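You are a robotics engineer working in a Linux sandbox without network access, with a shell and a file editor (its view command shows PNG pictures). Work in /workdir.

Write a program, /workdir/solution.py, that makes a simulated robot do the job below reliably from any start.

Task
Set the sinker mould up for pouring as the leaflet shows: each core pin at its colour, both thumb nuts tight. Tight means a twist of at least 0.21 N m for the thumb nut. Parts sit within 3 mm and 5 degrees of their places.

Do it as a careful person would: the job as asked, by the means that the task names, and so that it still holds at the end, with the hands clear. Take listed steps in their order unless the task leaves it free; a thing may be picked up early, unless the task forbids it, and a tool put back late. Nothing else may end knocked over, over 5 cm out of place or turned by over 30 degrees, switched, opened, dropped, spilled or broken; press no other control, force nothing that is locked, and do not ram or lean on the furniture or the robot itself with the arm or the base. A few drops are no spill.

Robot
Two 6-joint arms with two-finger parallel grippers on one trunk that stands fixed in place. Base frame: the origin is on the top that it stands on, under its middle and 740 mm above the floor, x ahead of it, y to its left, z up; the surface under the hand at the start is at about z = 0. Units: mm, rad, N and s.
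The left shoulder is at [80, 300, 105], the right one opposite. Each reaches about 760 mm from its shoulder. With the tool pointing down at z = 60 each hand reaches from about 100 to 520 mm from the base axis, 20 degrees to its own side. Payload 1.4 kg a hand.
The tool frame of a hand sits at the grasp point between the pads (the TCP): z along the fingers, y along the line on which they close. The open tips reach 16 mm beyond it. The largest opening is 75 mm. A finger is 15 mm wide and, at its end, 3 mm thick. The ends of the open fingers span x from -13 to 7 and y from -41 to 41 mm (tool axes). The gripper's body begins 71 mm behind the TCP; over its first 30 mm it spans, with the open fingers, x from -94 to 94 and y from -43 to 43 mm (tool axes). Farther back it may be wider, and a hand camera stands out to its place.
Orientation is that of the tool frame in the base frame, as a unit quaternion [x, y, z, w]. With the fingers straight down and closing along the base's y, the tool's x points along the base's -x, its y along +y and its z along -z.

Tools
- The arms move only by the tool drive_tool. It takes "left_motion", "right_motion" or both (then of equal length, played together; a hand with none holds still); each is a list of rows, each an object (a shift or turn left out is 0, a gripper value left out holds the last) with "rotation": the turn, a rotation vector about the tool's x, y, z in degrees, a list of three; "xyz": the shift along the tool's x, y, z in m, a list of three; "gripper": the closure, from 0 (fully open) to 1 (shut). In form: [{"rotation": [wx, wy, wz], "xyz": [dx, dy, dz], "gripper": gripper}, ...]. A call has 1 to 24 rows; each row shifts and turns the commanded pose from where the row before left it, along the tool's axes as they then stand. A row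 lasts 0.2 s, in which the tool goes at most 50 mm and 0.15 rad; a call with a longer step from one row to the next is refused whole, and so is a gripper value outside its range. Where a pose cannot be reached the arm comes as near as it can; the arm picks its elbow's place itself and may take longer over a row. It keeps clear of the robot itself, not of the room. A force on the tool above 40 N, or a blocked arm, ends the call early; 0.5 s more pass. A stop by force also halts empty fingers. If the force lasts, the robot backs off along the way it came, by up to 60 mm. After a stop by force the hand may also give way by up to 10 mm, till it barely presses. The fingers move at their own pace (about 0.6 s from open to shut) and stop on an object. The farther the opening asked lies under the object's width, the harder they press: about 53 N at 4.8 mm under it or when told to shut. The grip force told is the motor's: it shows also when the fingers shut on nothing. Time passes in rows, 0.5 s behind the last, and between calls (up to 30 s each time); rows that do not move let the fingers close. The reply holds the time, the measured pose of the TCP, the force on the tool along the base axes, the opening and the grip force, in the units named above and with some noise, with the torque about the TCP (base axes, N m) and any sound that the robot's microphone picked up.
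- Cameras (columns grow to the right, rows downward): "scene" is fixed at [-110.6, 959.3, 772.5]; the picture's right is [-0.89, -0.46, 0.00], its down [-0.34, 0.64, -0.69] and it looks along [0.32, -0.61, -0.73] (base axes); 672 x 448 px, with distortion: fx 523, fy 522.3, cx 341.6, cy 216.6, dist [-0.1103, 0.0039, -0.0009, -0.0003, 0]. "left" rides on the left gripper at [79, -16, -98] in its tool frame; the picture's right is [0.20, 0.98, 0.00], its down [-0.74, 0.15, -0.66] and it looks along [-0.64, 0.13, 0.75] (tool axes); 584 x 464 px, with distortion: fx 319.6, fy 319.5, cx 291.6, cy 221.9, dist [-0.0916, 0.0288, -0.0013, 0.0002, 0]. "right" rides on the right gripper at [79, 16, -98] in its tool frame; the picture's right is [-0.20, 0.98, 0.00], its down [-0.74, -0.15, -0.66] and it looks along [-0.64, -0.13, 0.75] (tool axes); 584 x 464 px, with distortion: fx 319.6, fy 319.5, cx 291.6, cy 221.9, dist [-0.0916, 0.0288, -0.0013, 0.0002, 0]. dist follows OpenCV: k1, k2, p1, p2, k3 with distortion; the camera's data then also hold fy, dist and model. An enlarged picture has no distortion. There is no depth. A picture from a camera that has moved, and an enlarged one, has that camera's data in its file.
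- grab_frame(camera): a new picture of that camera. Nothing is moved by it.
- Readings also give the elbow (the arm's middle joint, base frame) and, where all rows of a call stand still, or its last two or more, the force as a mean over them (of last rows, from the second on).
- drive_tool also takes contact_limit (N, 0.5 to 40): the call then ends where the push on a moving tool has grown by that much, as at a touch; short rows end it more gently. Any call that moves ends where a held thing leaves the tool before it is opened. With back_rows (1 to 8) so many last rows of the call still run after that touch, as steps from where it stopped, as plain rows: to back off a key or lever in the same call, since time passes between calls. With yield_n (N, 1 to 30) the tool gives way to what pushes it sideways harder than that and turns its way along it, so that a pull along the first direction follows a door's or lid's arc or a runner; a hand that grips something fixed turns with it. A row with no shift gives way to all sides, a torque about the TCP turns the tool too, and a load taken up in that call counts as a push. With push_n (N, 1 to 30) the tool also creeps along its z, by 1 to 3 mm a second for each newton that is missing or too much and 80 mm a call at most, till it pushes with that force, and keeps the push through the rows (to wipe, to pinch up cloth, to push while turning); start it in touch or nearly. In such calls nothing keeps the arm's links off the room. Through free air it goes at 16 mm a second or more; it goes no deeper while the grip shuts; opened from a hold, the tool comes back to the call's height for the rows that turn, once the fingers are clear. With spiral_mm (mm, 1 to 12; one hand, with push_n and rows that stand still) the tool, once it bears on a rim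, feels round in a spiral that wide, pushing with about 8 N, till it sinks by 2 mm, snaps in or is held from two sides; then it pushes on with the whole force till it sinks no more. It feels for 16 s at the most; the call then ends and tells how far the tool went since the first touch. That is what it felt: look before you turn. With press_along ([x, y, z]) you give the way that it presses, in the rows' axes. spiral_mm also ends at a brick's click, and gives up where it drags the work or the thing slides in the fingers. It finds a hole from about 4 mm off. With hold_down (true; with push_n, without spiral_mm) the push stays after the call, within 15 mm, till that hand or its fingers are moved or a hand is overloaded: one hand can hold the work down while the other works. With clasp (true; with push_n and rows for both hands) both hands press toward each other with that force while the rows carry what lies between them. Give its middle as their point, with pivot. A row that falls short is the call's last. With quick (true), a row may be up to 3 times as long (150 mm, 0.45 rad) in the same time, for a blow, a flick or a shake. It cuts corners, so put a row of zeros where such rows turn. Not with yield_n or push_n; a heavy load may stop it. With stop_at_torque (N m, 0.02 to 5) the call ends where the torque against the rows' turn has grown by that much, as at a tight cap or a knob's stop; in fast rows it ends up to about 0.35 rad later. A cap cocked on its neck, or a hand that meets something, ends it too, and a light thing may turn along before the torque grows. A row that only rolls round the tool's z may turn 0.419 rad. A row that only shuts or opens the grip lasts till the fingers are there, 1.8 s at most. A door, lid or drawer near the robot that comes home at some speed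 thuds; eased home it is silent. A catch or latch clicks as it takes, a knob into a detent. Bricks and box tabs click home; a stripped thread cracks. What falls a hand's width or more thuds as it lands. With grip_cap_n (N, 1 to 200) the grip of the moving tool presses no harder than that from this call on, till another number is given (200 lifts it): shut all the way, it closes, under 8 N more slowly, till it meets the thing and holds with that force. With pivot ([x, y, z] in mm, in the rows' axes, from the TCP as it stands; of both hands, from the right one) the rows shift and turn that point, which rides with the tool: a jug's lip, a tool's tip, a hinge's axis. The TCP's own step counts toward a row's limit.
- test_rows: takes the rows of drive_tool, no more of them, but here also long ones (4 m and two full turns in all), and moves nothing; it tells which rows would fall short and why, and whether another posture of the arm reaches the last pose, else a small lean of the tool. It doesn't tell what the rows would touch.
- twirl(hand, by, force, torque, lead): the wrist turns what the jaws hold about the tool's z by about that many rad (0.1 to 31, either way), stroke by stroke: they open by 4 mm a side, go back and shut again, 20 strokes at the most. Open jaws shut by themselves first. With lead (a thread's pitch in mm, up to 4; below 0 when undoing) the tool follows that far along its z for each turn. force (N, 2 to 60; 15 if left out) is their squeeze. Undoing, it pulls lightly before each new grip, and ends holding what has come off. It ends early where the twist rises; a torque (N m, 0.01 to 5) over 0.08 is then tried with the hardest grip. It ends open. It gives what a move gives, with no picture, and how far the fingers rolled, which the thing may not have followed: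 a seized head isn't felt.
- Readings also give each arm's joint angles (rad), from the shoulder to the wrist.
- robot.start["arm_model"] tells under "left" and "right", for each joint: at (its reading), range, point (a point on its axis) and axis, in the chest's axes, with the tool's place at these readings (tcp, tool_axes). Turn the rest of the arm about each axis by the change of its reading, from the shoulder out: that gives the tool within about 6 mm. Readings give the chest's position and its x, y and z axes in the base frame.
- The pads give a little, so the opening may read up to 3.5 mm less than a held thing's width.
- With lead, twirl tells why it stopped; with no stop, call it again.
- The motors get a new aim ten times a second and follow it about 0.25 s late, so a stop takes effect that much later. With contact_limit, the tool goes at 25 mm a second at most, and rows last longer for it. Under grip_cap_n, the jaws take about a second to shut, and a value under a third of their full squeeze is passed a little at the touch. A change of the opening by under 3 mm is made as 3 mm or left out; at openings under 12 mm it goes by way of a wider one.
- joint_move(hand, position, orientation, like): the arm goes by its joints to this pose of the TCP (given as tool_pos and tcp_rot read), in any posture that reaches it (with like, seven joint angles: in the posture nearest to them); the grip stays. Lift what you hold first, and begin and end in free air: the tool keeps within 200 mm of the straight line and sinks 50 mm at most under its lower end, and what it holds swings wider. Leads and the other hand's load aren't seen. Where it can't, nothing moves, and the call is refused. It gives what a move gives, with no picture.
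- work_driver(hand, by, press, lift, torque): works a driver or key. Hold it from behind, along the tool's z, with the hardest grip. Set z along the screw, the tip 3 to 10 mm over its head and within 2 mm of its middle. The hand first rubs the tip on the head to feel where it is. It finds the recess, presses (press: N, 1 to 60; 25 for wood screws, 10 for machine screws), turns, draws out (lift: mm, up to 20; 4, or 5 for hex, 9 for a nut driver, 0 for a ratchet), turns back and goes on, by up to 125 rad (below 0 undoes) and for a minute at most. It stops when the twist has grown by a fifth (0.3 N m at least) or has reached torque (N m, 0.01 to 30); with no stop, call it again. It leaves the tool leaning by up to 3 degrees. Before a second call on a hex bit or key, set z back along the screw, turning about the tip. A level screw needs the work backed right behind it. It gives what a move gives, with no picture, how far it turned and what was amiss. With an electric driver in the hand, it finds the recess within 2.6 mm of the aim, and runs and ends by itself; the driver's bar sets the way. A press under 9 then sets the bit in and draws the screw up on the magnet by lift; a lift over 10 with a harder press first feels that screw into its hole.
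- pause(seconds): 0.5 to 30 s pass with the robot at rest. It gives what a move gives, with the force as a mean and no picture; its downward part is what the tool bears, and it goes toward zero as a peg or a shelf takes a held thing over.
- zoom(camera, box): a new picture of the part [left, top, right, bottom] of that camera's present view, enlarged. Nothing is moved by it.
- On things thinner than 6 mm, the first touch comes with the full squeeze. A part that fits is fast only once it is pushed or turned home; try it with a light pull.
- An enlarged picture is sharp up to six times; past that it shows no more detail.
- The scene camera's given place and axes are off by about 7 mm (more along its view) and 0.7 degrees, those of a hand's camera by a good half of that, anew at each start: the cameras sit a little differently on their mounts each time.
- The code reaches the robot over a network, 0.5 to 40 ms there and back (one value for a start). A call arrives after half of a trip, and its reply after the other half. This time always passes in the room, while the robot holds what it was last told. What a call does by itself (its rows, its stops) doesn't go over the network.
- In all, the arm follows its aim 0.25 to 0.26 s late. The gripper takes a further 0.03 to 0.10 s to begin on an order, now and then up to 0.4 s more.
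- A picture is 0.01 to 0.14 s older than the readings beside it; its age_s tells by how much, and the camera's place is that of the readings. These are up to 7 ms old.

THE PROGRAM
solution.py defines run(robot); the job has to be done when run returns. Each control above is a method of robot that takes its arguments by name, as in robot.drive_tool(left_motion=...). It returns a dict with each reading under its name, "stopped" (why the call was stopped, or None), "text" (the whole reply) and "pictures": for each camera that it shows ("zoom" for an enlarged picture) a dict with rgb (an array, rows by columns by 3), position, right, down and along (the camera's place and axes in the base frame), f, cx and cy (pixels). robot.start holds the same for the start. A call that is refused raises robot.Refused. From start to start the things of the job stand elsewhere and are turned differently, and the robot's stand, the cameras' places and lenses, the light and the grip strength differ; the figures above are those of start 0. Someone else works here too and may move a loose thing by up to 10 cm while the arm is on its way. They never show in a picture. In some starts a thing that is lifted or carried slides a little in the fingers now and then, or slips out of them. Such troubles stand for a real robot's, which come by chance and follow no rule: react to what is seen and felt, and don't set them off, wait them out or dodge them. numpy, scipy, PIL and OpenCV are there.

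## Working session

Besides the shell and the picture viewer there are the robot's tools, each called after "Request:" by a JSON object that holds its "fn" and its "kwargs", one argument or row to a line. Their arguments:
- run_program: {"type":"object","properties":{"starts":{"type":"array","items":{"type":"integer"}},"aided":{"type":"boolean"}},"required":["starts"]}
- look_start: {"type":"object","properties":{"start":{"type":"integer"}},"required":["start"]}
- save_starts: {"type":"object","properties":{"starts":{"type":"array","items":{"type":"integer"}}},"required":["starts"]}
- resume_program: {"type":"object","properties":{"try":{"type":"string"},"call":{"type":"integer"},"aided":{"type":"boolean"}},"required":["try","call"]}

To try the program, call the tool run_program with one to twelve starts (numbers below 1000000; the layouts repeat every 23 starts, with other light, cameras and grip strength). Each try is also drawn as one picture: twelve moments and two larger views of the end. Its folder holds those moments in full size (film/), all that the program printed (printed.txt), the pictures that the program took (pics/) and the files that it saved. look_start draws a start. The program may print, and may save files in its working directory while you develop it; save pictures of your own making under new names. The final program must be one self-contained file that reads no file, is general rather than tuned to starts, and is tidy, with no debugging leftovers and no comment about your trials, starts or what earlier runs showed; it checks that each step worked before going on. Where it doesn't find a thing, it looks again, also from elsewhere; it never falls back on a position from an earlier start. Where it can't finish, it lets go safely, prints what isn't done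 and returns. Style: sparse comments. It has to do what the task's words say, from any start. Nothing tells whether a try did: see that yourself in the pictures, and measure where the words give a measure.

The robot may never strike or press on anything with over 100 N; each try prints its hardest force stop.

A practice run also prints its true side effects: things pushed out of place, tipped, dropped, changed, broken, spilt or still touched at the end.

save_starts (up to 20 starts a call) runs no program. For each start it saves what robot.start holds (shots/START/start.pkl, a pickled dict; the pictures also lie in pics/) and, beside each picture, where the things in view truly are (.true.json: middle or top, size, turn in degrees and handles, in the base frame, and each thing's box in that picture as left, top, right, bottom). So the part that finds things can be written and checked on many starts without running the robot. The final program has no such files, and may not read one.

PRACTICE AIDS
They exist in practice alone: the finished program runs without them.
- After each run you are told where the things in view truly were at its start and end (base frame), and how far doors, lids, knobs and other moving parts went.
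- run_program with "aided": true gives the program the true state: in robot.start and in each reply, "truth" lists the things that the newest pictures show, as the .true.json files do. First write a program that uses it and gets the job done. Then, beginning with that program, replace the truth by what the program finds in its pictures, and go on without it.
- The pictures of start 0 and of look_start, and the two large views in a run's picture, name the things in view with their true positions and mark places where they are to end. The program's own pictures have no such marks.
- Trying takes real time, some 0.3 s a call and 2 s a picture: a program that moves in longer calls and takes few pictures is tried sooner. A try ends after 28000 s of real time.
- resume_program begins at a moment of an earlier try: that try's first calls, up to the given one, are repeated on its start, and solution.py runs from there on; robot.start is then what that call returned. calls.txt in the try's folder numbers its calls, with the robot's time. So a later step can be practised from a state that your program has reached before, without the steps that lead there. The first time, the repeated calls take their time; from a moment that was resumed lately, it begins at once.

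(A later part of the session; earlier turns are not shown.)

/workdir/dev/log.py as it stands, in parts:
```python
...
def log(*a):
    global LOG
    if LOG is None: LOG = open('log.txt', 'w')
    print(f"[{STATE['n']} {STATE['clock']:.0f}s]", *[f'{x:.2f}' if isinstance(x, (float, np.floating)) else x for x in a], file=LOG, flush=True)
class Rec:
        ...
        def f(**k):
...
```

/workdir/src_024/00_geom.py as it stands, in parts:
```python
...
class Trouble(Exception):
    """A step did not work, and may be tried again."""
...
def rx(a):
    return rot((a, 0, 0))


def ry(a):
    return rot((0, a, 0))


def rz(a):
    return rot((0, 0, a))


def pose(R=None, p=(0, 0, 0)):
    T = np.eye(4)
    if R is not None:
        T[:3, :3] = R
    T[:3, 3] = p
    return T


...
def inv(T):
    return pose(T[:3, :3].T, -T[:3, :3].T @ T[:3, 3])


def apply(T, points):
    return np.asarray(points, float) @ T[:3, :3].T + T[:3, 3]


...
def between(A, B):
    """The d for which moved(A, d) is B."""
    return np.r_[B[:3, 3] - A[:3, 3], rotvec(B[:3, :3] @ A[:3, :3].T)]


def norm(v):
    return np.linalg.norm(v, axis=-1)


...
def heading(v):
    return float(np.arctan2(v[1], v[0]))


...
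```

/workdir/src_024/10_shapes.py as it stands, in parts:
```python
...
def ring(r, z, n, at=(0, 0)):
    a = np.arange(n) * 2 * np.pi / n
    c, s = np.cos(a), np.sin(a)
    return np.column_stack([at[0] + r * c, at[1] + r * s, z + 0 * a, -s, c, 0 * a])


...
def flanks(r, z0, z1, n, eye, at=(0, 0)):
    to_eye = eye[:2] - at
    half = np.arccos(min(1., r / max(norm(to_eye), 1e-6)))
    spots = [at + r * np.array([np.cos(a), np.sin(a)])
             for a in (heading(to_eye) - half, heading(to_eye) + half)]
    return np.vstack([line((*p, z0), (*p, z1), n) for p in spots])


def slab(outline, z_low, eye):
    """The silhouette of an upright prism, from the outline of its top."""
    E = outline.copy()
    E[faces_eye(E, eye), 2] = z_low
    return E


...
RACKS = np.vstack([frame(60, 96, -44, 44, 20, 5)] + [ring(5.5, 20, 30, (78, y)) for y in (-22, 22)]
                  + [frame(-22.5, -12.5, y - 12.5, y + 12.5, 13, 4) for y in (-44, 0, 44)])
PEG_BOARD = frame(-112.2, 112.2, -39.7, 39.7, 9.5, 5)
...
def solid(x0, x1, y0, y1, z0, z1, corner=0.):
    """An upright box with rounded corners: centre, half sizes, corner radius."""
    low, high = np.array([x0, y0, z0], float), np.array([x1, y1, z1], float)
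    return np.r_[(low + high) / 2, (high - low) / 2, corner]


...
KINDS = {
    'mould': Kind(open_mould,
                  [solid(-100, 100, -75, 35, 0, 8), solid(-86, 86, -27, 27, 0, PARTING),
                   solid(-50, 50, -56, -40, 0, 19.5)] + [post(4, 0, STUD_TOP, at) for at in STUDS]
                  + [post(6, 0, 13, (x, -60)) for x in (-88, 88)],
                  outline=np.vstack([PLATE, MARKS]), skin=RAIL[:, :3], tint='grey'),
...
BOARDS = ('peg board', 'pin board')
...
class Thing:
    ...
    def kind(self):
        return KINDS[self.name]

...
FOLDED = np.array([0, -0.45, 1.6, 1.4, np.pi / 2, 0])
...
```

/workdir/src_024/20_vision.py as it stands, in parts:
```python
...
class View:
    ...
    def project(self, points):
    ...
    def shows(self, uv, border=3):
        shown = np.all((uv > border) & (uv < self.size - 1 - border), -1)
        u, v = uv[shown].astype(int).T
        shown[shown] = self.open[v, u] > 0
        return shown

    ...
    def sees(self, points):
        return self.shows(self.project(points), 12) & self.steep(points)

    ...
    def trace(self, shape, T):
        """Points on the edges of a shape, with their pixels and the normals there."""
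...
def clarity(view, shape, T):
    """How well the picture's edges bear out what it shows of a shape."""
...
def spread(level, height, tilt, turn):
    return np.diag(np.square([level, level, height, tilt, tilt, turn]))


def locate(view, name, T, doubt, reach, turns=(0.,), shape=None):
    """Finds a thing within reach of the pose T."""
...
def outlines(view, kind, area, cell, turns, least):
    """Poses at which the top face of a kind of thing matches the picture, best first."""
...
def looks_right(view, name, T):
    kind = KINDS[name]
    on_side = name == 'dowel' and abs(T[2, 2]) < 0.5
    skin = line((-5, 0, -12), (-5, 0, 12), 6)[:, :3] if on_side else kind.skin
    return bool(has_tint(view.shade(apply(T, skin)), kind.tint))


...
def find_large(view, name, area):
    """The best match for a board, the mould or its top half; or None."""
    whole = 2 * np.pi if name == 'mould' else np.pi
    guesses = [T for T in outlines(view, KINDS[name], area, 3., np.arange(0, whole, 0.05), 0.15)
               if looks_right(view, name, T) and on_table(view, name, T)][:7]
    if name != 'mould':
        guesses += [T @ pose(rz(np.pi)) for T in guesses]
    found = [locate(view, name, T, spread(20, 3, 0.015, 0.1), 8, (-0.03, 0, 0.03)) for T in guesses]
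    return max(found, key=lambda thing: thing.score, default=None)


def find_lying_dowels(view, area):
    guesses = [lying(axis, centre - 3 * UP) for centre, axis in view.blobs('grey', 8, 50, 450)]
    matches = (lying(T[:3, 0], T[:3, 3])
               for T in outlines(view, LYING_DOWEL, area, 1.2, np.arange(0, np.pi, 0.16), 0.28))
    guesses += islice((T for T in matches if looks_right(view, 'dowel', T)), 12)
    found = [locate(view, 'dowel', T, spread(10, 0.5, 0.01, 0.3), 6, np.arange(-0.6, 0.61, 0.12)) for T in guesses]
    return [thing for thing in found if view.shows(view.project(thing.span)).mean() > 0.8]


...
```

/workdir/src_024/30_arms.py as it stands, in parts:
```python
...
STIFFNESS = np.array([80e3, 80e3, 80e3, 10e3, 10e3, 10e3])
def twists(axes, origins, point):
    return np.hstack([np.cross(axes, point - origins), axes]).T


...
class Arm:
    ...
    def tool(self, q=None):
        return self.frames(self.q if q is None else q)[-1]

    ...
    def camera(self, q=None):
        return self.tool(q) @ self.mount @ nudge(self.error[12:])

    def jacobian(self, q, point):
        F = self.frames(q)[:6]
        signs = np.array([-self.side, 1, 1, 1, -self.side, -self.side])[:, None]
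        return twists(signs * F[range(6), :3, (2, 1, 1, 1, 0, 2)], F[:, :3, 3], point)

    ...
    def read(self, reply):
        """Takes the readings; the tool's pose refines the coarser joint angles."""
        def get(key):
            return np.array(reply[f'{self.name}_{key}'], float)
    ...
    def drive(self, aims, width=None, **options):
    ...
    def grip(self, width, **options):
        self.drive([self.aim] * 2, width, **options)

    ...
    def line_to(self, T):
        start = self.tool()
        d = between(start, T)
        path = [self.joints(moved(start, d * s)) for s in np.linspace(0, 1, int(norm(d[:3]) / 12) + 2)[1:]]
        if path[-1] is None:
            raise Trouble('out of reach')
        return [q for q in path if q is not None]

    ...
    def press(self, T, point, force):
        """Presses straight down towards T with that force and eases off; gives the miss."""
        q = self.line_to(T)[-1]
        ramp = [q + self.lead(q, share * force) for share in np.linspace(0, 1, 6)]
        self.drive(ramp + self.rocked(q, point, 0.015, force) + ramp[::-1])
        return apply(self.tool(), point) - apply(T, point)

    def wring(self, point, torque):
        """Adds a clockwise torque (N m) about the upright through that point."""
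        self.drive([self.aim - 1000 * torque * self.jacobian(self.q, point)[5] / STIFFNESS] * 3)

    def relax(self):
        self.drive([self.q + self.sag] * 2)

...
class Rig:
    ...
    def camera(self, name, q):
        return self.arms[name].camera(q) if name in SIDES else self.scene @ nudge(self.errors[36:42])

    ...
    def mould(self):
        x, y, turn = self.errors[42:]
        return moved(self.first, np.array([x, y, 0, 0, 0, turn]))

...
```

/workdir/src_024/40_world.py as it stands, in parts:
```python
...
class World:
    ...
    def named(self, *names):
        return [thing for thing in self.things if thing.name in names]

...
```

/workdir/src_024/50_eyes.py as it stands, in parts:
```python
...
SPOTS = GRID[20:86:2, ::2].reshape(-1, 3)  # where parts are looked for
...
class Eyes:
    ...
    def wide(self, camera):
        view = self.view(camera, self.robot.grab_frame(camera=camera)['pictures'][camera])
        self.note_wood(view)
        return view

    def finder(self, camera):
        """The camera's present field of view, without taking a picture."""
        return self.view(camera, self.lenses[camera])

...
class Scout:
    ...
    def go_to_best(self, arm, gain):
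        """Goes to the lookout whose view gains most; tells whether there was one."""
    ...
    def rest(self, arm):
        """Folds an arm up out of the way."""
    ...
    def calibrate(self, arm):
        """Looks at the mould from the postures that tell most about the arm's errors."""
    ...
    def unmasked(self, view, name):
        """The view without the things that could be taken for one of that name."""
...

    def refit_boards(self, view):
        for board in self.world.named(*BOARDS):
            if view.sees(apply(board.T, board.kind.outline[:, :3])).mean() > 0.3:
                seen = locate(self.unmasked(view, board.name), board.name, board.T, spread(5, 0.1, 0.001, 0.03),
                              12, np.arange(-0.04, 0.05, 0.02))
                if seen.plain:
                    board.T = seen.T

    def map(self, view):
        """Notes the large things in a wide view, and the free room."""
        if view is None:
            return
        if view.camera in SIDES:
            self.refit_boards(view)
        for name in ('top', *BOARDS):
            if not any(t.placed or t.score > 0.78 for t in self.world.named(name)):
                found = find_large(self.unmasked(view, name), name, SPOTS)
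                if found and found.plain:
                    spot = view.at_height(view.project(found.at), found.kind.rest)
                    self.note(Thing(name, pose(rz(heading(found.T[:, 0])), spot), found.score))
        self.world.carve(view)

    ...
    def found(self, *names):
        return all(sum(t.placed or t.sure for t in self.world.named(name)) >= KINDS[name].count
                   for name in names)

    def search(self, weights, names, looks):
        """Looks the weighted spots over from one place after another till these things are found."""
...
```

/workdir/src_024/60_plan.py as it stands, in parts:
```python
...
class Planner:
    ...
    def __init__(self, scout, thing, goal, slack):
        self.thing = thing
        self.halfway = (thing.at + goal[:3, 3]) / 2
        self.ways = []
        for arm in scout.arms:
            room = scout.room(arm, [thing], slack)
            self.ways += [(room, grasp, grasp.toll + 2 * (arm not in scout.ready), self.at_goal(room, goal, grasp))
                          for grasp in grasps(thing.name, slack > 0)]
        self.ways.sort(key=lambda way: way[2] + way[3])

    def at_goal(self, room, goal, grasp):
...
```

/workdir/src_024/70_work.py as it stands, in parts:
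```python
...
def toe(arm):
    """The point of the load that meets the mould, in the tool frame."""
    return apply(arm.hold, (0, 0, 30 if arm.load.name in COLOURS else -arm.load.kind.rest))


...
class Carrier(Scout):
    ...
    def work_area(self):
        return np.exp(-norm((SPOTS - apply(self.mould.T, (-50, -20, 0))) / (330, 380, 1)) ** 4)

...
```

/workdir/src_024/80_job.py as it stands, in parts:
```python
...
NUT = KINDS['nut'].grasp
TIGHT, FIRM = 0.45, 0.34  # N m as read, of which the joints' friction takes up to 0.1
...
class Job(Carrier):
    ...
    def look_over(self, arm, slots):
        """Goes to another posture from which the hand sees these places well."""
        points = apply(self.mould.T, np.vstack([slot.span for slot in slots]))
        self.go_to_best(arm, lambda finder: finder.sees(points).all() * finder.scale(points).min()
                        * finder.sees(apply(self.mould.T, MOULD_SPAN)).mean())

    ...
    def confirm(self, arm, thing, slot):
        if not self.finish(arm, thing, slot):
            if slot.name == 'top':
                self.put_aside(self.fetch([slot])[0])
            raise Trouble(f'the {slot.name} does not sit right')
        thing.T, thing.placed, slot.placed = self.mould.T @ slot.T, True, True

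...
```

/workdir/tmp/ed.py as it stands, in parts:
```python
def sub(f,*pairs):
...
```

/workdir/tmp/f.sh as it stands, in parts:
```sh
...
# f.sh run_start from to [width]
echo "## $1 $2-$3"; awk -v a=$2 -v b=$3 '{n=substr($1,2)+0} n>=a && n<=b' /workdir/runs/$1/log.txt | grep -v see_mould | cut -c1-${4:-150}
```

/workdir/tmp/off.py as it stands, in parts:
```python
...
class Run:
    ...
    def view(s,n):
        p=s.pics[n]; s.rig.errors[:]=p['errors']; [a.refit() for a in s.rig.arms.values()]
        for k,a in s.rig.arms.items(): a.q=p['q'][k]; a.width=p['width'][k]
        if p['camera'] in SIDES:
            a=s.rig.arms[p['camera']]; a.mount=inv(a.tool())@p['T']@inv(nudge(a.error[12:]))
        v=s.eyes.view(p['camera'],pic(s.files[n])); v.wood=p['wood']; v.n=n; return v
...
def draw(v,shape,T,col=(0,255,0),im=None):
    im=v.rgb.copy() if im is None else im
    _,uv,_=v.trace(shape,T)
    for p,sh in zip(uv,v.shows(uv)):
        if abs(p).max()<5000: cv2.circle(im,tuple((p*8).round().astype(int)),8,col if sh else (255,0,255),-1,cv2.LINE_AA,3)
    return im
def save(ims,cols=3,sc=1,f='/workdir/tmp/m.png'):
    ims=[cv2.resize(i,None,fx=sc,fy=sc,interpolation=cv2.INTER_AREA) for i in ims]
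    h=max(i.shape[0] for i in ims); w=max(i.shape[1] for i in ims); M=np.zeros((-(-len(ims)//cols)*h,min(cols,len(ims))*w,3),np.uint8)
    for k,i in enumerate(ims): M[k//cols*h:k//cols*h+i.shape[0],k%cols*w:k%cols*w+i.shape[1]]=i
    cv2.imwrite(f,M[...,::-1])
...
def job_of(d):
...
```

```bash
cd /workdir && cat tmp/ed.py | head -20; for s in 46 47 48 49 51 52 53 54 56 57; do grep -E 'press z|placed dowel' runs/024_start$s/log.txt | sed -E 's/.*press z [0-9.]+ miss \[ *\S+ +\S+ +(\S+) *\] ([0-9.]+) .*/\2:\1/; s/.*placed dowel \S+ \[ *\S+ +\S+ +(\S+) .*/(\1)/' | head -14 | tr '\n' ' '; echo; done
```

```text
def sub(f,*pairs):
    import glob
    f=glob.glob('/workdir/src/'+f+'*')[0] if f[0].isdigit() else '/workdir/'+f
    s=open(f).read()
    for a,b in zip(pairs[::2],pairs[1::2]):
        if isinstance(a,tuple):
            assert s.count(a[0])==1,(f,a,s.count(a[0])); i=s.index(a[0]); j=s.index(a[1],i+1) if a[1] else len(s); s=s[:i]+b+s[j:]
        else:
            assert s.count(a)==1,(f,a,s.count(a)); s=s.replace(a,b)
    open(f,'w').write(s)
9.00:0.16 15:-1.51 (0.15) 9.00:-1.26 15:-0.56 22:-2.82 (0.52) (0.21) 5:0.18 5:1.47 5:0.99 
9.00:1.97 15:-2.38 22:-4.82 (0.18) (0.8) 9.00:-1.5 15:-0.78 22:-4.91 (0.35) (0.08) 5:0.3 5:0.64 5:1.37 
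9.00:1.03 15:-0.67 22:-0.62 (0.24) (0.23) 9.00:0.1 15:0.4 22:-2.92 (2.) (-0.08) 5:0.05 5:1.81 5:1.36 
9.00:2.27 15:-0.33 22:-0.26 (0.08) (0.12) 9.00:0.5 15:0.56 22:-3.58 (2.) (0.13) 5:0.98 5:0.7 5:0.38 
9.00:1.43 15:-0.73 22:-0.93 (0.2) (0.66) 9.00:-0.83 15:-0.34 22:-0.43 (0.59) (0.14) 5:0.19 5:1.06 5:0.75 
9.00:1.69 15:-0.84 22:-4.32 (0.23) (-0.17) 9.00:0.12 15:-0.11 22:-0.24 (-0.1) (-0.03) 5:0.38 5:1.04 5:1.31 
9.00:2.06 15:-0.75 22:-0.62 (0.18) (0.14) 9.00:-0.66 15:-1.62 22:-1.36 (0.4) (0.26) 5:0.06 5:0.66 5:1.08 
9.00:-1.13 15:-0.24 22:-0.34 (-0.27) (-0.14) 9.00:-0.55 15:-0.94 22:-0.76 (2.) (0.11) 5:0.15 5:1.7 5:1.35 
9.00:-0.4 15:-0.63 22:-4.21 (2.) (0.35) 9.00:2.59 9.33:3.73 9.00:5.11 9.33:1.77 15:-2.56 22:-5.47 (0.17) (0.26) 5:0.85 
9.00:1.12 15:0.08 22:-0.02 (0.3) (0.27) 9.00:-0.78 15:-0.97 22:-2.69 (-0.04) (-0.11) 5:0.08 5:1.44 5:1.37 
```

```bash
cd /workdir && cat > tmp/e.py <<'E'
from ed import sub
sub('10',
 ('def peg_board(eye):','def solid('),
'''def pegs(eye):
    """The stem and the antenna of the float kit beside the mould."""
    return np.vstack([flanks(2.5, 45, 160, 18, eye, (-82, 0)), flanks(5, 12, 55, 8, eye, (78, 0))])


def peg_board(eye):
    return np.vstack([slab(PEG_BOARD, 0.5, eye), pegs(eye), ring(22.7, 58, 24, (-2, 0))])


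''',
'''[:, :3], tint='dark wood',
                      plain=0.6),
    'peg board\'''','''[:, :3], tint='dark wood',
                      tell=lambda eye: RACKS, plain=0.6),
    'peg board\'''',
'''tint='dark wood',
                      plain=0.6),
    'stand\'''','''tint='dark wood',
                      tell=pegs, plain=0.6),
    'stand\'''')
sub('50',
'''return [t for t in self.world.named(*BOARDS) if norm(t.at - found.at) < 80]''',
'''return [t for t in self.world.named('mould', *BOARDS) if norm(t.at - found.at) < 90]''')
sub('30',
('    def wring(self, point, torque):','    def relax('),
'''    def wring(self, start, turn):
        """Aims that far clockwise of the upright pose start, with no push aside; gives how far it has got."""
        got = -between(start, self.tool())[5]
        q = self.line_to(start @ pose(rz(got)))[-1]
        self.drive([q + self.sag - (turn - got) * STIFFNESS[5] / STIFFNESS * self.jacobian(q, start[:3, 3])[5]] * 3)
        return got

''')
sub('80',
'''        for force in (15, 22):
            arm.press(tool, toe(arm), force)
''','''        if arm.press(tool, toe(arm), 15)[2] > 0.5:
            arm.press(tool, toe(arm), 21)
''',
'''        arc = max(runs, key=len)
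        if len(arc) < 4:
            raise Trouble('there is no room to turn the nut')
        return arc
''','''        arc = max(runs, key=len)
        if len(arc) < least:
            raise Trouble('there is no room to turn the nut')
        return arc

    def turner(self, arm, slot):
        """Brings the other arm to a nut if this one has too short a stroke there; gives the arm."""
        def stroke(arm):
            return len(self.arc(arm, self.mould.T @ slot.T, NUT.hold, 0))

        if stroke(arm) < 18:
            self.rest(arm)
            arm = max(self.arms, key=stroke)
            self.calibrate(arm)
            self.look_over(arm, [slot])
        return arm
''',
'def arc(self, arm, T, hold):','def arc(self, arm, T, hold, least=4):',
('        start, twists, room = arm.tool()','        arm.relax()\n        arm.grip(NUT.opening)\n        return np.mean'),
'''        start, turn, twists = arm.tool(), 0., [0.] * 4
        while np.mean(twists[-4:]) < TIGHT and len(twists) < 60:
            turn += np.clip(TIGHT + 0.07 - arm.twist, -0.1, 0.25) / 10
            got = arm.wring(start, turn)
            twists.append(arm.twist)
            if got > min(0.7, abs(arc[-1][5] - arc[index][5]) - 0.1):
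                break
''',
'''    def confirm(self, arm, thing, slot):
''','''    def confirm(self, arm, thing, slot):
        if slot.name == 'nut':
            arm = self.turner(arm, slot)
''')
E
cd tmp && python e.py && cd .. && cat > tmp/t.py <<'E'
exec(open('/workdir/tmp/off.py').read())
for d in sys.argv[1:]:
    d='/workdir/runs/'+d
    r=Run(d); j=job_of(d); j.rig=r.rig; j.eyes=r.eyes
    j.world.things=j.world.named('mould','foot','stand')
    wides=[c[0] for c in r.L['calls'] if c[1]=='grab_frame' and 8<c[0]<110]
    out=[];last=None
    for n in wides:
        v=r.view(n); j.map(v)
        s=[(b.name[:3],*(inv(j.mould.T)@b.T)[:2,3].round(-1).astype(int).tolist(),round(np.degrees(heading((inv(j.mould.T)@b.T)[:,0]))/5)*5,round(float(b.score),2)) for b in sorted(j.world.named(*BOARDS),key=lambda t:t.name)]
        if s!=last: out.append((n,s))
        last=s
    print(d[-11:],str([out[0],out[-1]]).replace("'",''),flush=True)
E
(python tmp/t.py 023_start25 023_start35 024_start55 024_start49 & python tmp/t.py 024_start53 024_start56 024_start52 024_start50; wait)
```

```text
023_start25 [(9, [(peg, 310, 20, 90, 0.79), (pin, -220, 30, 90, 0.76)]), (44, [(peg, 310, 20, 90, 0.79), (pin, -220, 20, 90, 0.82)])]
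024_start53 [(9, [(peg, 290, 20, 90, 0.84), (pin, -210, -70, 75, 0.76)]), (67, [(peg, 300, 20, 90, 0.84), (pin, -210, -70, 75, 0.77)])]
023_start35 [(9, [(peg, 300, 20, -90, 0.89), (pin, -190, 30, 90, 0.77)]), (50, [(peg, 300, 20, -90, 0.89), (pin, -190, 20, 90, 0.8)])]
024_start56 [(9, [(pin, -180, -20, 85, 0.78)]), (97, [(peg, 300, 20, 90, 0.84), (pin, -180, -30, 85, 0.78)])]
024_start52 [(9, [(peg, 300, 30, 90, 0.89), (pin, -180, 30, 85, 0.79)]), (90, [(peg, 300, 20, 90, 0.89), (pin, -180, 30, 85, 0.79)])]
024_start55 [(9, [(pin, -180, 30, 90, 0.81)]), (38, [(peg, 300, 20, 90, 0.81), (pin, -190, 20, 90, 0.81)])]
024_start49 [(9, [(pin, -190, 30, 90, 0.77)]), (46, [(peg, 300, 20, 90, 0.8), (pin, -190, 20, 90, 0.81)])]
024_start50 [(9, [(peg, 310, 30, 90, 0.86), (pin, -180, 10, 90, 0.77)]), (44, [(peg, 300, 20, 90, 0.86), (pin, -180, 10, 90, 0.77)])]
```

```bash
cd /workdir
cat > tmp/t.py <<'E'
exec(open('/workdir/tmp/off.py').read())
d='/workdir/runs/023_start35'
r=Run(d); j=job_of(d); j.rig=r.rig; j.eyes=r.eyes
j.world.things=j.world.named('mould','foot','stand')
v=r.view(9); j.map(v); b=j.world.named('peg board')[0]
u=j.unmasked(v,'peg board'); ims=[]
for T in (b.T,b.T@pose(rz(np.pi))):
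    s=locate(u,b.name,T,spread(5,.1,.001,.03),12,np.arange(-.04,.05,.02)); print(s.score,clarity(u,pegs,s.T),heading(s.T[:,0]),s.at)
    c=u.project(s.at).astype(int); im=draw(u,peg_board,s.T); ims.append(im[max(0,c[1]-110):c[1]+70,c[0]-100:c[0]+100])
ims.append(v.rgb[max(0,c[1]-110):c[1]+70,c[0]-100:c[0]+100])
save([cv2.resize(i,None,fx=2,fy=2) for i in ims],3)
E
python tmp/t.py
```

```text
0.793146077407812 0.8112481190547207 -3.13132142530346 [251.87 115.59   0.01]
0.8684799001012392 0.8594847370200595 0.008204580218157015 [254.64 115.65   0.  ]
```

View /workdir/tmp/m.png

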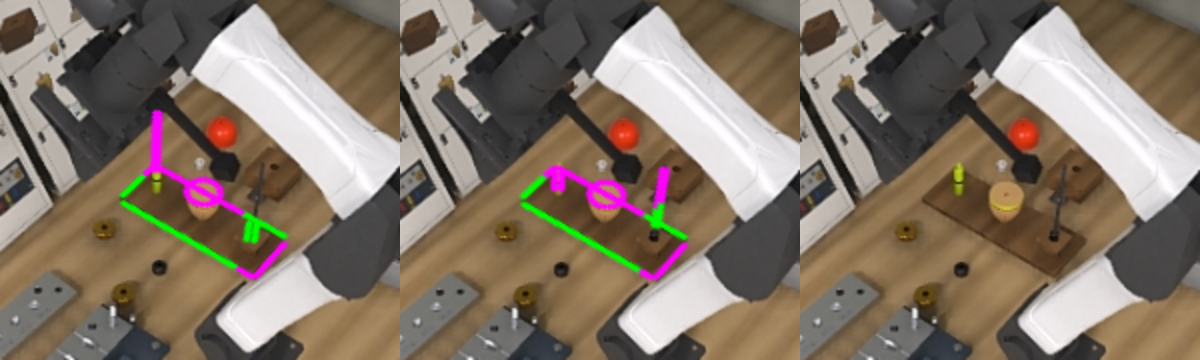

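```bash
cd /workdir && cat > tmp/e.py <<'E'
from ed import sub
sub('10',
 ('def pegs(eye):','def solid('),
'''def peg_board(eye):
    """The board of the float kit beside the mould, with its stem, belly and antenna."""
    return np.vstack([slab(PEG_BOARD, 0.5, eye), flanks(2.5, 45, 160, 18, eye, (-82, 0)),
                      ring(22.7, 58, 24, (-2, 0)), flanks(5, 12, 55, 8, eye, (78, 0))])


''',
'tell=pegs, plain=0.6)','tell=partial(flanks, 2.5, 72, 160, 14, at=(-82, 0)), plain=0.6)')
sub('50',
'''12, np.arange(-0.04, 0.05, 0.02))''','''12, np.arange(-0.04, 0.05, 0.02), board.kind.shape)''')
sub('60',
'''        self.ways.sort(key=lambda way: way[2] + way[3])
''','''        self.ways = sorted((way for way in self.ways if way[3] < np.inf), key=lambda way: way[2] + way[3])
        if all(grasp.aside for _, grasp, _, _ in self.ways):
            self.ways = []
''')
E
cd tmp && python e.py && cd .. && cat > tmp/t.py <<'E'
exec(open('/workdir/tmp/off.py').read())
for d in sorted(glob.glob('/workdir/runs/02[34]_start*'))[int(sys.argv[1])::2]:
    r=Run(d); j=job_of(d); j.rig=r.rig; j.eyes=r.eyes
    j.world.things=j.world.named('mould','foot','stand')
    end=int(re.search(r'\[(\d+) \S+ marks',open(d+'/log.txt').read())[1])
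    wides=[c[0] for c in r.L['calls'] if c[1]=='grab_frame' and 8<c[0]<end]
    first={};bad=0
    for n in wides:
        v=r.view(n); j.map(v)
        for b in j.world.named(*BOARDS):
            first.setdefault(b.name[:3],n); bad+=abs(heading((inv(j.mould.T)@b.T)[:,0])-1.5)>.4
    print(d[-11:],first,'bad',bad,[(*(inv(j.mould.T)@b.T)[:2,3].round().astype(int).tolist(),round(float(b.score),2)) for b in sorted(j.world.named(*BOARDS),key=lambda t:t.name)],flush=True)
E
(python tmp/t.py 0 & python tmp/t.py 1; wait) | sort
```

```text
023_start23 {'pin': 9, 'peg': 90} bad 0 [(303, 25, 0.8), (-176, 36, 0.79)]
023_start24 {'pin': 10, 'peg': 20} bad 0 [(301, 23, 0.78), (-186, 43, 0.8)]
023_start25 {'peg': 9, 'pin': 9} bad 0 [(303, 21, 0.78), (-221, 24, 0.82)]
023_start26 {'pin': 9, 'peg': 47} bad 0 [(300, 19, 0.92), (-184, 26, 0.83)]
023_start28 {'pin': 9, 'peg': 42} bad 0 [(304, 24, 0.94), (-194, 40, 0.83)]
023_start29 {'peg': 9, 'pin': 9} bad 0 [(294, 27, 0.87), (-182, 29, 0.81)]
023_start30 {'peg': 9, 'pin': 9} bad 0 [(303, 24, 0.84), (-204, -68, 0.78)]
023_start31 {'peg': 9, 'pin': 20} bad 0 [(300, 19, 0.87), (-186, 26, 0.83)]
023_start32 {'pin': 9, 'peg': 44} bad 0 [(299, 19, 0.93), (-187, 24, 0.81)]
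023_start33 {'peg': 11, 'pin': 11} bad 0 [(299, 25, 0.87), (-178, -25, 0.79)]
023_start35 {'peg': 9, 'pin': 9} bad 0 [(299, 21, 0.87), (-186, 22, 0.8)]
023_start43 {'pin': 14, 'peg': 86} bad 0 [(300, 21, 0.81), (-179, 27, 0.8)]
024_start46 {'peg': 9, 'pin': 9} bad 0 [(294, 22, 0.83), (-178, 39, 0.78)]
024_start47 {'peg': 9, 'pin': 9} bad 0 [(297, 23, 0.85), (-185, 44, 0.79)]
024_start48 {'peg': 9, 'pin': 18} bad 0 [(300, 20, 0.91), (-226, 26, 0.89)]
024_start49 {'pin': 9, 'peg': 46} bad 0 [(299, 20, 0.82), (-184, 24, 0.81)]
024_start50 {'peg': 9, 'pin': 9} bad 0 [(292, 20, 0.81), (-180, 7, 0.77)]
024_start51 {'pin': 9, 'peg': 42} bad 0 [(293, 16, 0.88), (-195, 43, 0.76)]
024_start52 {'pin': 9} bad 0 [(-183, 33, 0.79)]
024_start53 {'peg': 9, 'pin': 9} bad 0 [(300, 23, 0.81), (-208, -69, 0.77)]
024_start54 {'pin': 10, 'peg': 14} bad 0 [(299, 19, 0.87), (-185, 23, 0.78)]
024_start55 {'pin': 9, 'peg': 46} bad 0 [(296, 19, 0.9), (-187, 22, 0.81)]
024_start56 {'pin': 9, 'peg': 38} bad 0 [(300, 23, 0.92), (-180, -24, 0.78)]
024_start57 {'pin': 9, 'peg': 26} bad 0 [(303, 20, 0.95), (-198, 29, 0.84)]
```

```bash
cd /workdir && cat > tmp/t.py <<'E'
exec(open('/workdir/tmp/off.py').read())
for d in sys.argv[1:]:
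    j=job_of('/workdir/runs/'+d); b=j.world.named('peg board')[0]
    if heading((inv(j.mould.T)@b.T)[:,0])<0: b.T=b.T@pose(rz(np.pi))
    arm=j.arms[0]; j.arms[1].q=np.r_[-1,FOLDED[1:]]; arm.width=75
    def go(a,q,*k,**kk): a.q=q
    j.go=go; w=j.work_area(); out=[]
    for turn in range(6):
        if turn%3==1: v=j.eyes.finder('scene')
        else:
            likely=w>.02*w.max(); j.go_to_best(arm,lambda f:w[likely]@f.sees(SPOTS[likely])); v=j.eyes.finder('left')
        _,uv,_=v.trace(b.kind.tell,b.T)
        out.append(f"{v.camera[0]} {v.shows(v.project(apply(b.T,PEG_BOARD[:,:3]))).mean():.1f}/{v.shows(uv).mean():.1f}")
        w[v.sees(SPOTS)]*=.2
    print(d,out,flush=True)
E
(python tmp/t.py 024_start52 023_start35 024_start47 & python tmp/t.py 023_start23 024_start49 023_start32; wait)
```

```text
023_start23 ['l 1.0/0.0', 's 0.3/0.9', 'l 0.1/0.0', 'l 0.6/1.0', 's 0.1/0.0', 'l 1.0/1.0']
024_start52 ['l 0.6/0.0', 's 0.8/1.0', 'l 0.2/0.0', 'l 0.0/0.0', 's 0.0/0.0', 'l 0.9/0.3']
023_start35 ['l 0.7/0.2', 's 0.4/0.0', 'l 0.3/0.0', 'l 0.1/0.0', 's 0.3/0.0', 'l 0.5/0.4']
024_start49 ['l 0.7/0.0', 's 0.0/0.0', 'l 0.9/0.0', 'l 0.0/0.0', 's 0.0/0.0', 'l 1.0/1.0']
024_start47 ['l 0.6/0.0', 's 1.0/1.0', 'l 0.0/0.0', 'l 0.0/0.0', 's 1.0/1.0', 'l 0.0/0.0']
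023_start32 ['l 0.6/0.0', 's 0.4/0.0', 'l 1.0/1.0', 'l 0.0/0.0', 's 0.2/0.9', 'l 1.0/1.0']
```

```bash
cd /workdir && cat > tmp/e.py <<'E'
from ed import sub
sub('10',
 ('def peg_board(eye):','def solid('),
'''def pegs(eye):
    """The stem and the antenna of the float kit beside the mould."""
    return np.vstack([flanks(2.5, 45, 160, 18, eye, (-82, 0)), flanks(5, 12, 55, 8, eye, (78, 0))])


def peg_board(eye):
    return np.vstack([slab(PEG_BOARD, 0.5, eye), pegs(eye), ring(22.7, 58, 24, (-2, 0))])


''',
'tell=partial(flanks, 2.5, 72, 160, 14, at=(-82, 0)), plain=0.6)','tell=pegs, plain=0.6)')
sub('50',
('    def refit_boards(self, view):','    def map(self'),
'''    def refit_boards(self, view):
        for board in self.world.named(*BOARDS):
            kind, clear = board.kind, self.unmasked(view, board.name)
            if view.sees(apply(board.T, kind.outline[:, :3])).mean() > 0.3:
                seen, flipped = (locate(clear, board.name, board.T @ pose(rz(turn)), spread(5, 0.1, 0.001, 0.03),
                                        15, np.arange(-0.04, 0.05, 0.02), kind.shape) for turn in (0, np.pi))
                if clarity(clear, kind.tell, flipped.T) > max(0.6, clarity(clear, kind.tell, seen.T) + 0.2):
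                    seen = flipped
                if seen.plain:
                    board.T = seen.T

''')
E
cd tmp && python e.py && cd .. && cat > tmp/t.py <<'E'
exec(open('/workdir/tmp/off.py').read())
for d in sorted(glob.glob('/workdir/runs/02[234]_start*'))[int(sys.argv[1])::2]:
    r=Run(d); j=job_of(d); j.rig=r.rig; j.eyes=r.eyes
    j.world.things=j.world.named('mould','foot','stand')
    end=int(re.search(r'\[(\d+) \S+ marks',open(d+'/log.txt').read())[1])
    wides=[c[0] for c in r.L['calls'] if c[1]=='grab_frame' and 8<c[0]<end]
    first={};bad=0
    for n in wides:
        v=r.view(n); j.map(v)
        for b in j.world.named(*BOARDS):
            first.setdefault(b.name[:3],n); bad+=abs(heading((inv(j.mould.T)@b.T)[:,0])-1.5)>.4
    print(d[-2:],first.get('peg'),first.get('pin'),'bad',bad,*[(inv(j.mould.T)@b.T)[:2,3].round().astype(int) for b in j.world.named('peg board')],end='; ',flush=True)
E
(python tmp/t.py 0 & python tmp/t.py 1; wait)
```

```text
25 9 9 bad 0 [303  23]; 27 28 9 bad 0 [301  20]; 31 9 20 bad 0 [300  26]; 34 46 9 bad 3 [285  15]; 38 28 9 bad 0 [302  21]; 39 9 9 bad 0 [285  23]; 41 9 9 bad 0 [289  20]; 40 9 9 bad 3 [299  20]; 43 14 14 bad 9 [300  21]; 42 18 9 bad 0 [301  22]; 45 26 9 bad 0 [300  24]; 44 9 9 bad 0 [303  28]; 24 20 10 bad 0 [301  23]; 23 47 9 bad 0 [303  25]; 26 35 9 bad 0 [300  19]; 25 9 9 bad 0 [303  21]; 29 9 9 bad 0 [294  27]; 28 42 9 bad 0 [304  24]; 31 9 20 bad 0 [300  19]; 30 9 9 bad 0 [303  24]; 33 11 11 bad 0 [299  25]; 32 14 9 bad 0 [299  19]; 43 14 14 bad 9 [300  21]; 35 9 9 bad 10 [299  21]; 47 9 9 bad 0 [297  23]; 46 9 9 bad 0 [294  22]; 48 9 18 bad 0 [300  20]; 49 38 9 bad 0 [299  20]; 50 9 9 bad 0 [292  20]; 52 9 9 bad 0 [301  20]; 51 42 9 bad 0 [293  16]; 54 14 10 bad 0 [299  19]; 53 9 9 bad 0 [300  23];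 56 34 9 bad 0 [300  23]; 55 28 9 bad 0 [296  19]; 57 26 9 bad 0 [303  20]; 
```

```bash
cd /workdir && cat > tmp/e.py <<'E'
from ed import sub
sub('50',
('    def refit_boards(self, view):','    def map(self'),
'''    def refit_boards(self, view):
        for board in self.world.named(*BOARDS):
            if view.sees(apply(board.T, board.kind.outline[:, :3])).mean() > 0.3:
                seen = locate(self.unmasked(view, board.name), board.name, board.T, spread(5, 0.1, 0.001, 0.03),
                              15, np.arange(-0.04, 0.05, 0.02), board.kind.shape)
                if seen.plain:
                    board.T = seen.T

''')
sub('20',
'''    return max(found, key=lambda thing: thing.score, default=None)
''','''    # In doubt, a board is taken to face the worker's side of the table.
    return max(found, key=lambda thing: thing.score + 0.1 * thing.T[0, 0] * (name in BOARDS), default=None)
''')
E
cd tmp && python e.py && cd .. && (python tmp/t.py 0 & python tmp/t.py 1; wait)
```

```text
25 9 9 bad 0 [303  23]; 27 28 9 bad 0 [301  20]; 31 9 20 bad 0 [300  26]; 34 46 9 bad 3 [285  15]; 38 28 9 bad 0 [302  21]; 39 9 9 bad 0 [285  23]; 41 9 9 bad 0 [289  20]; 40 9 9 bad 0 [299  24]; 43 14 14 bad 9 [300  21]; 42 18 9 bad 0 [301  22]; 45 26 9 bad 0 [300  24]; 44 9 9 bad 0 [303  28]; 24 20 10 bad 0 [301  23]; 23 47 9 bad 0 [303  25]; 26 35 9 bad 0 [300  19]; 25 9 9 bad 0 [303  21]; 29 9 9 bad 0 [294  27]; 28 42 9 bad 0 [304  24]; 31 9 20 bad 0 [300  19]; 30 9 9 bad 0 [303  24]; 33 11 11 bad 0 [299  25]; 32 14 9 bad 0 [299  19]; 43 14 14 bad 9 [300  21]; 35 9 9 bad 0 [299  21]; 47 9 9 bad 0 [297  23]; 46 9 9 bad 0 [294  22]; 48 9 18 bad 0 [300  20]; 49 38 9 bad 0 [299  20]; 50 9 9 bad 0 [292  20]; 51 42 9 bad 0 [293  16]; 52 9 9 bad 0 [301  20]; 54 14 10 bad 0 [299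  19]; 53 9 9 bad 0 [300  23]; 56 34 9 bad 0 [300  23]; 55 28 9 bad 0 [296  19]; 57 26 9 bad 0 [303  20]; 
```

```bash
cd /workdir && cat > tmp/t.py <<'E'
exec(open('/workdir/tmp/off.py').read())
ims=[]
for d in ('022_start34','023_start43'):
    d='/workdir/runs/'+d
    r=Run(d); j=job_of(d); j.rig=r.rig; j.eyes=r.eyes
    j.world.things=j.world.named('mould','foot','stand')
    end=int(re.search(r'\[(\d+) \S+ marks',open(d+'/log.txt').read())[1]); shown=False
    for n in [c[0] for c in r.L['calls'] if c[1]=='grab_frame' and 8<c[0]<end]:
        v=r.view(n); j.map(v)
        for b in j.world.named(*BOARDS):
            R=inv(j.mould.T)@b.T
            if abs(heading(R[:,0])-1.5)>.4 and not shown:
                shown=True; print(d[-2:],n,v.camera,b.name,R[:2,3],np.degrees(heading(R[:,0])),b.score); ims.append(draw(j.unmasked(v,b.name),b.kind.shape,b.T))
save(ims,2)
E
python tmp/t.py
```

```text
34 46 left peg board [284.56  15.4 ] -90.26857546169342 0.6976860178188513
43 14 scene peg board [495.42 161.27] -0.5424695062984665 0.606916687504639
```

View /workdir/tmp/m.png

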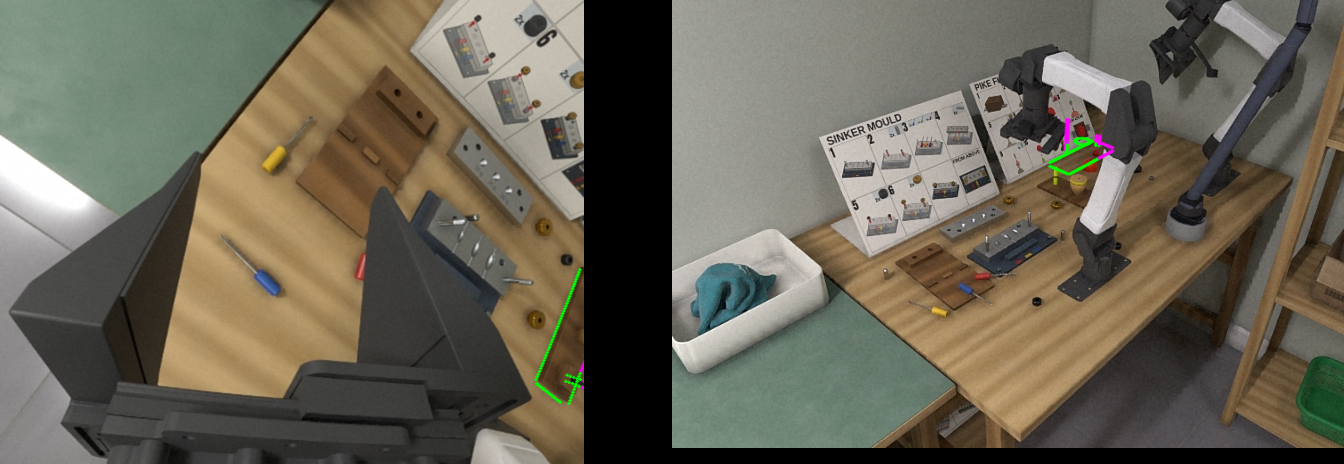

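```bash
cd /workdir && sed -n '218,262p' src/10_shapes.py && cat > tmp/e.py <<'E'
from ed import sub
sub('10','tell=pegs, plain=0.6)','tell=pegs, plain=0.72)')
sub('50','''board.kind.shape)
                if seen.plain:''','''board.kind.shape)
                if seen.score > 0.6:''')
sub('20',
'''def find_lying_dowels(view, area):''',
'''def find_leaning_top(view, area):
    """The best match for a top half that has fallen on something; or None."""
    guesses = [T for z in (18, 30, 45)
               for T in outlines(view, replace(KINDS['top'], rest=z), area, 3., np.arange(0, np.pi, 0.05), 0.1)[:5]]
    slants = [pose(ry(pitch) @ rx(roll) @ rz(turn)) for turn in (0, np.pi)
              for pitch, roll in ((0, 0), (-0.17, 0), (0.17, 0), (-0.35, 0), (0.35, 0), (0, -0.35), (0, 0.35))]
    found = [locate(view, 'top', T @ slant, spread(20, 15, 0.15, 0.1), 25, np.arange(-0.1, 0.11, 0.04))
             for T in guesses if looks_right(view, 'top', T) for slant in slants]
    return max(found, key=lambda thing: thing.score, default=None)


def find_lying_dowels(view, area):''')
E
cd tmp && python e.py && cd .. && cat > tmp/t.py <<'E'
exec(open('/workdir/tmp/off.py').read())
d='/workdir/runs/024_start50'
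r=Run(d); j=job_of(d); j.rig=r.rig; j.eyes=r.eyes
ims=[]
for n in (350,359,373,385,393,414,460):
    v=r.view(n); t=time.time(); f=find_leaning_top(v,SPOTS[norm(SPOTS-j.mould.at)<170])
    print(n,v.camera,round(time.time()-t,1),f.at,f.T[:3,2],round(np.degrees(heading(f.T[:,0]))),round(f.score,2)); ims.append(draw(v,f.kind.shape,f.T))
for n in (12,18,24,28,32):
    if n in r.pics:
        v=r.view(n); f=find_leaning_top(v,SPOTS[norm(SPOTS-j.mould.at)<170]); print(n,f and (f.at,round(f.score,2)))
save(ims[:6],3,0.7)
E
python tmp/t.py
```

```text
PARTS = ('dowel', *COLOURS, 'top', 'spacer', 'nut')


@dataclass(eq=False)
class Thing:
    name: str
    T: np.ndarray
    score: float = 0.
    cov: np.ndarray = None
    placed: bool = False
    misses: int = 0

    @property
    def kind(self):
        return KINDS[self.name]

    @property
    def at(self):
        return self.T[:3, 3]

    @property
    def upright(self):
        return abs(self.T[2, 2]) > 0.8

    @property
    def plain(self):
        return self.score > self.kind.plain + 0.08 * (self.name == 'dowel' and not self.upright)

    @property
    def sure(self):
        return self.score > self.kind.sure

    @property
    def span(self):
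        return apply(self.T, np.vstack([hull(box) for box in self.kind.solids]))


def hull(box):
    """Points that span a solid."""
    if box[6]:
        return np.vstack([ring(box[6], box[2] + z, 12, box[:2])[:, :3] for z in (-box[5], box[5])])
    return box[:3] + box[3:6] * list(product((-1, 1), repeat=3))


def beside(points, box):
350 left 14.5 [343.46 349.4   24.61] [ 0.22 -0.01  0.98] 150 0.87
359 scene 11.4 [319.54 356.17  24.42] [-0.34  0.14  0.93] 179 0.62
373 left 12.5 [347.31 346.58  23.06] [ 0.21 -0.    0.98] 149 0.81
385 left 14.2 [284.46 311.04  28.37] [0.38 0.05 0.92] -89 0.46
393 left 18.3 [345.07 350.63  27.98] [ 0.08 -0.09  0.99] 149 0.76
414 left 8.1 [454.51 300.3    8.37] [0.43 0.01 0.9 ] -88 1.0
460 left 17.0 [279.43 363.53  22.84] [-0.01 -0.04  1.  ] -89 0.61
12 (array([275.22, 360.56,  26.93]), np.float64(0.51))
18 (array([399.46, 315.76,   6.53]), np.float64(0.78))
```

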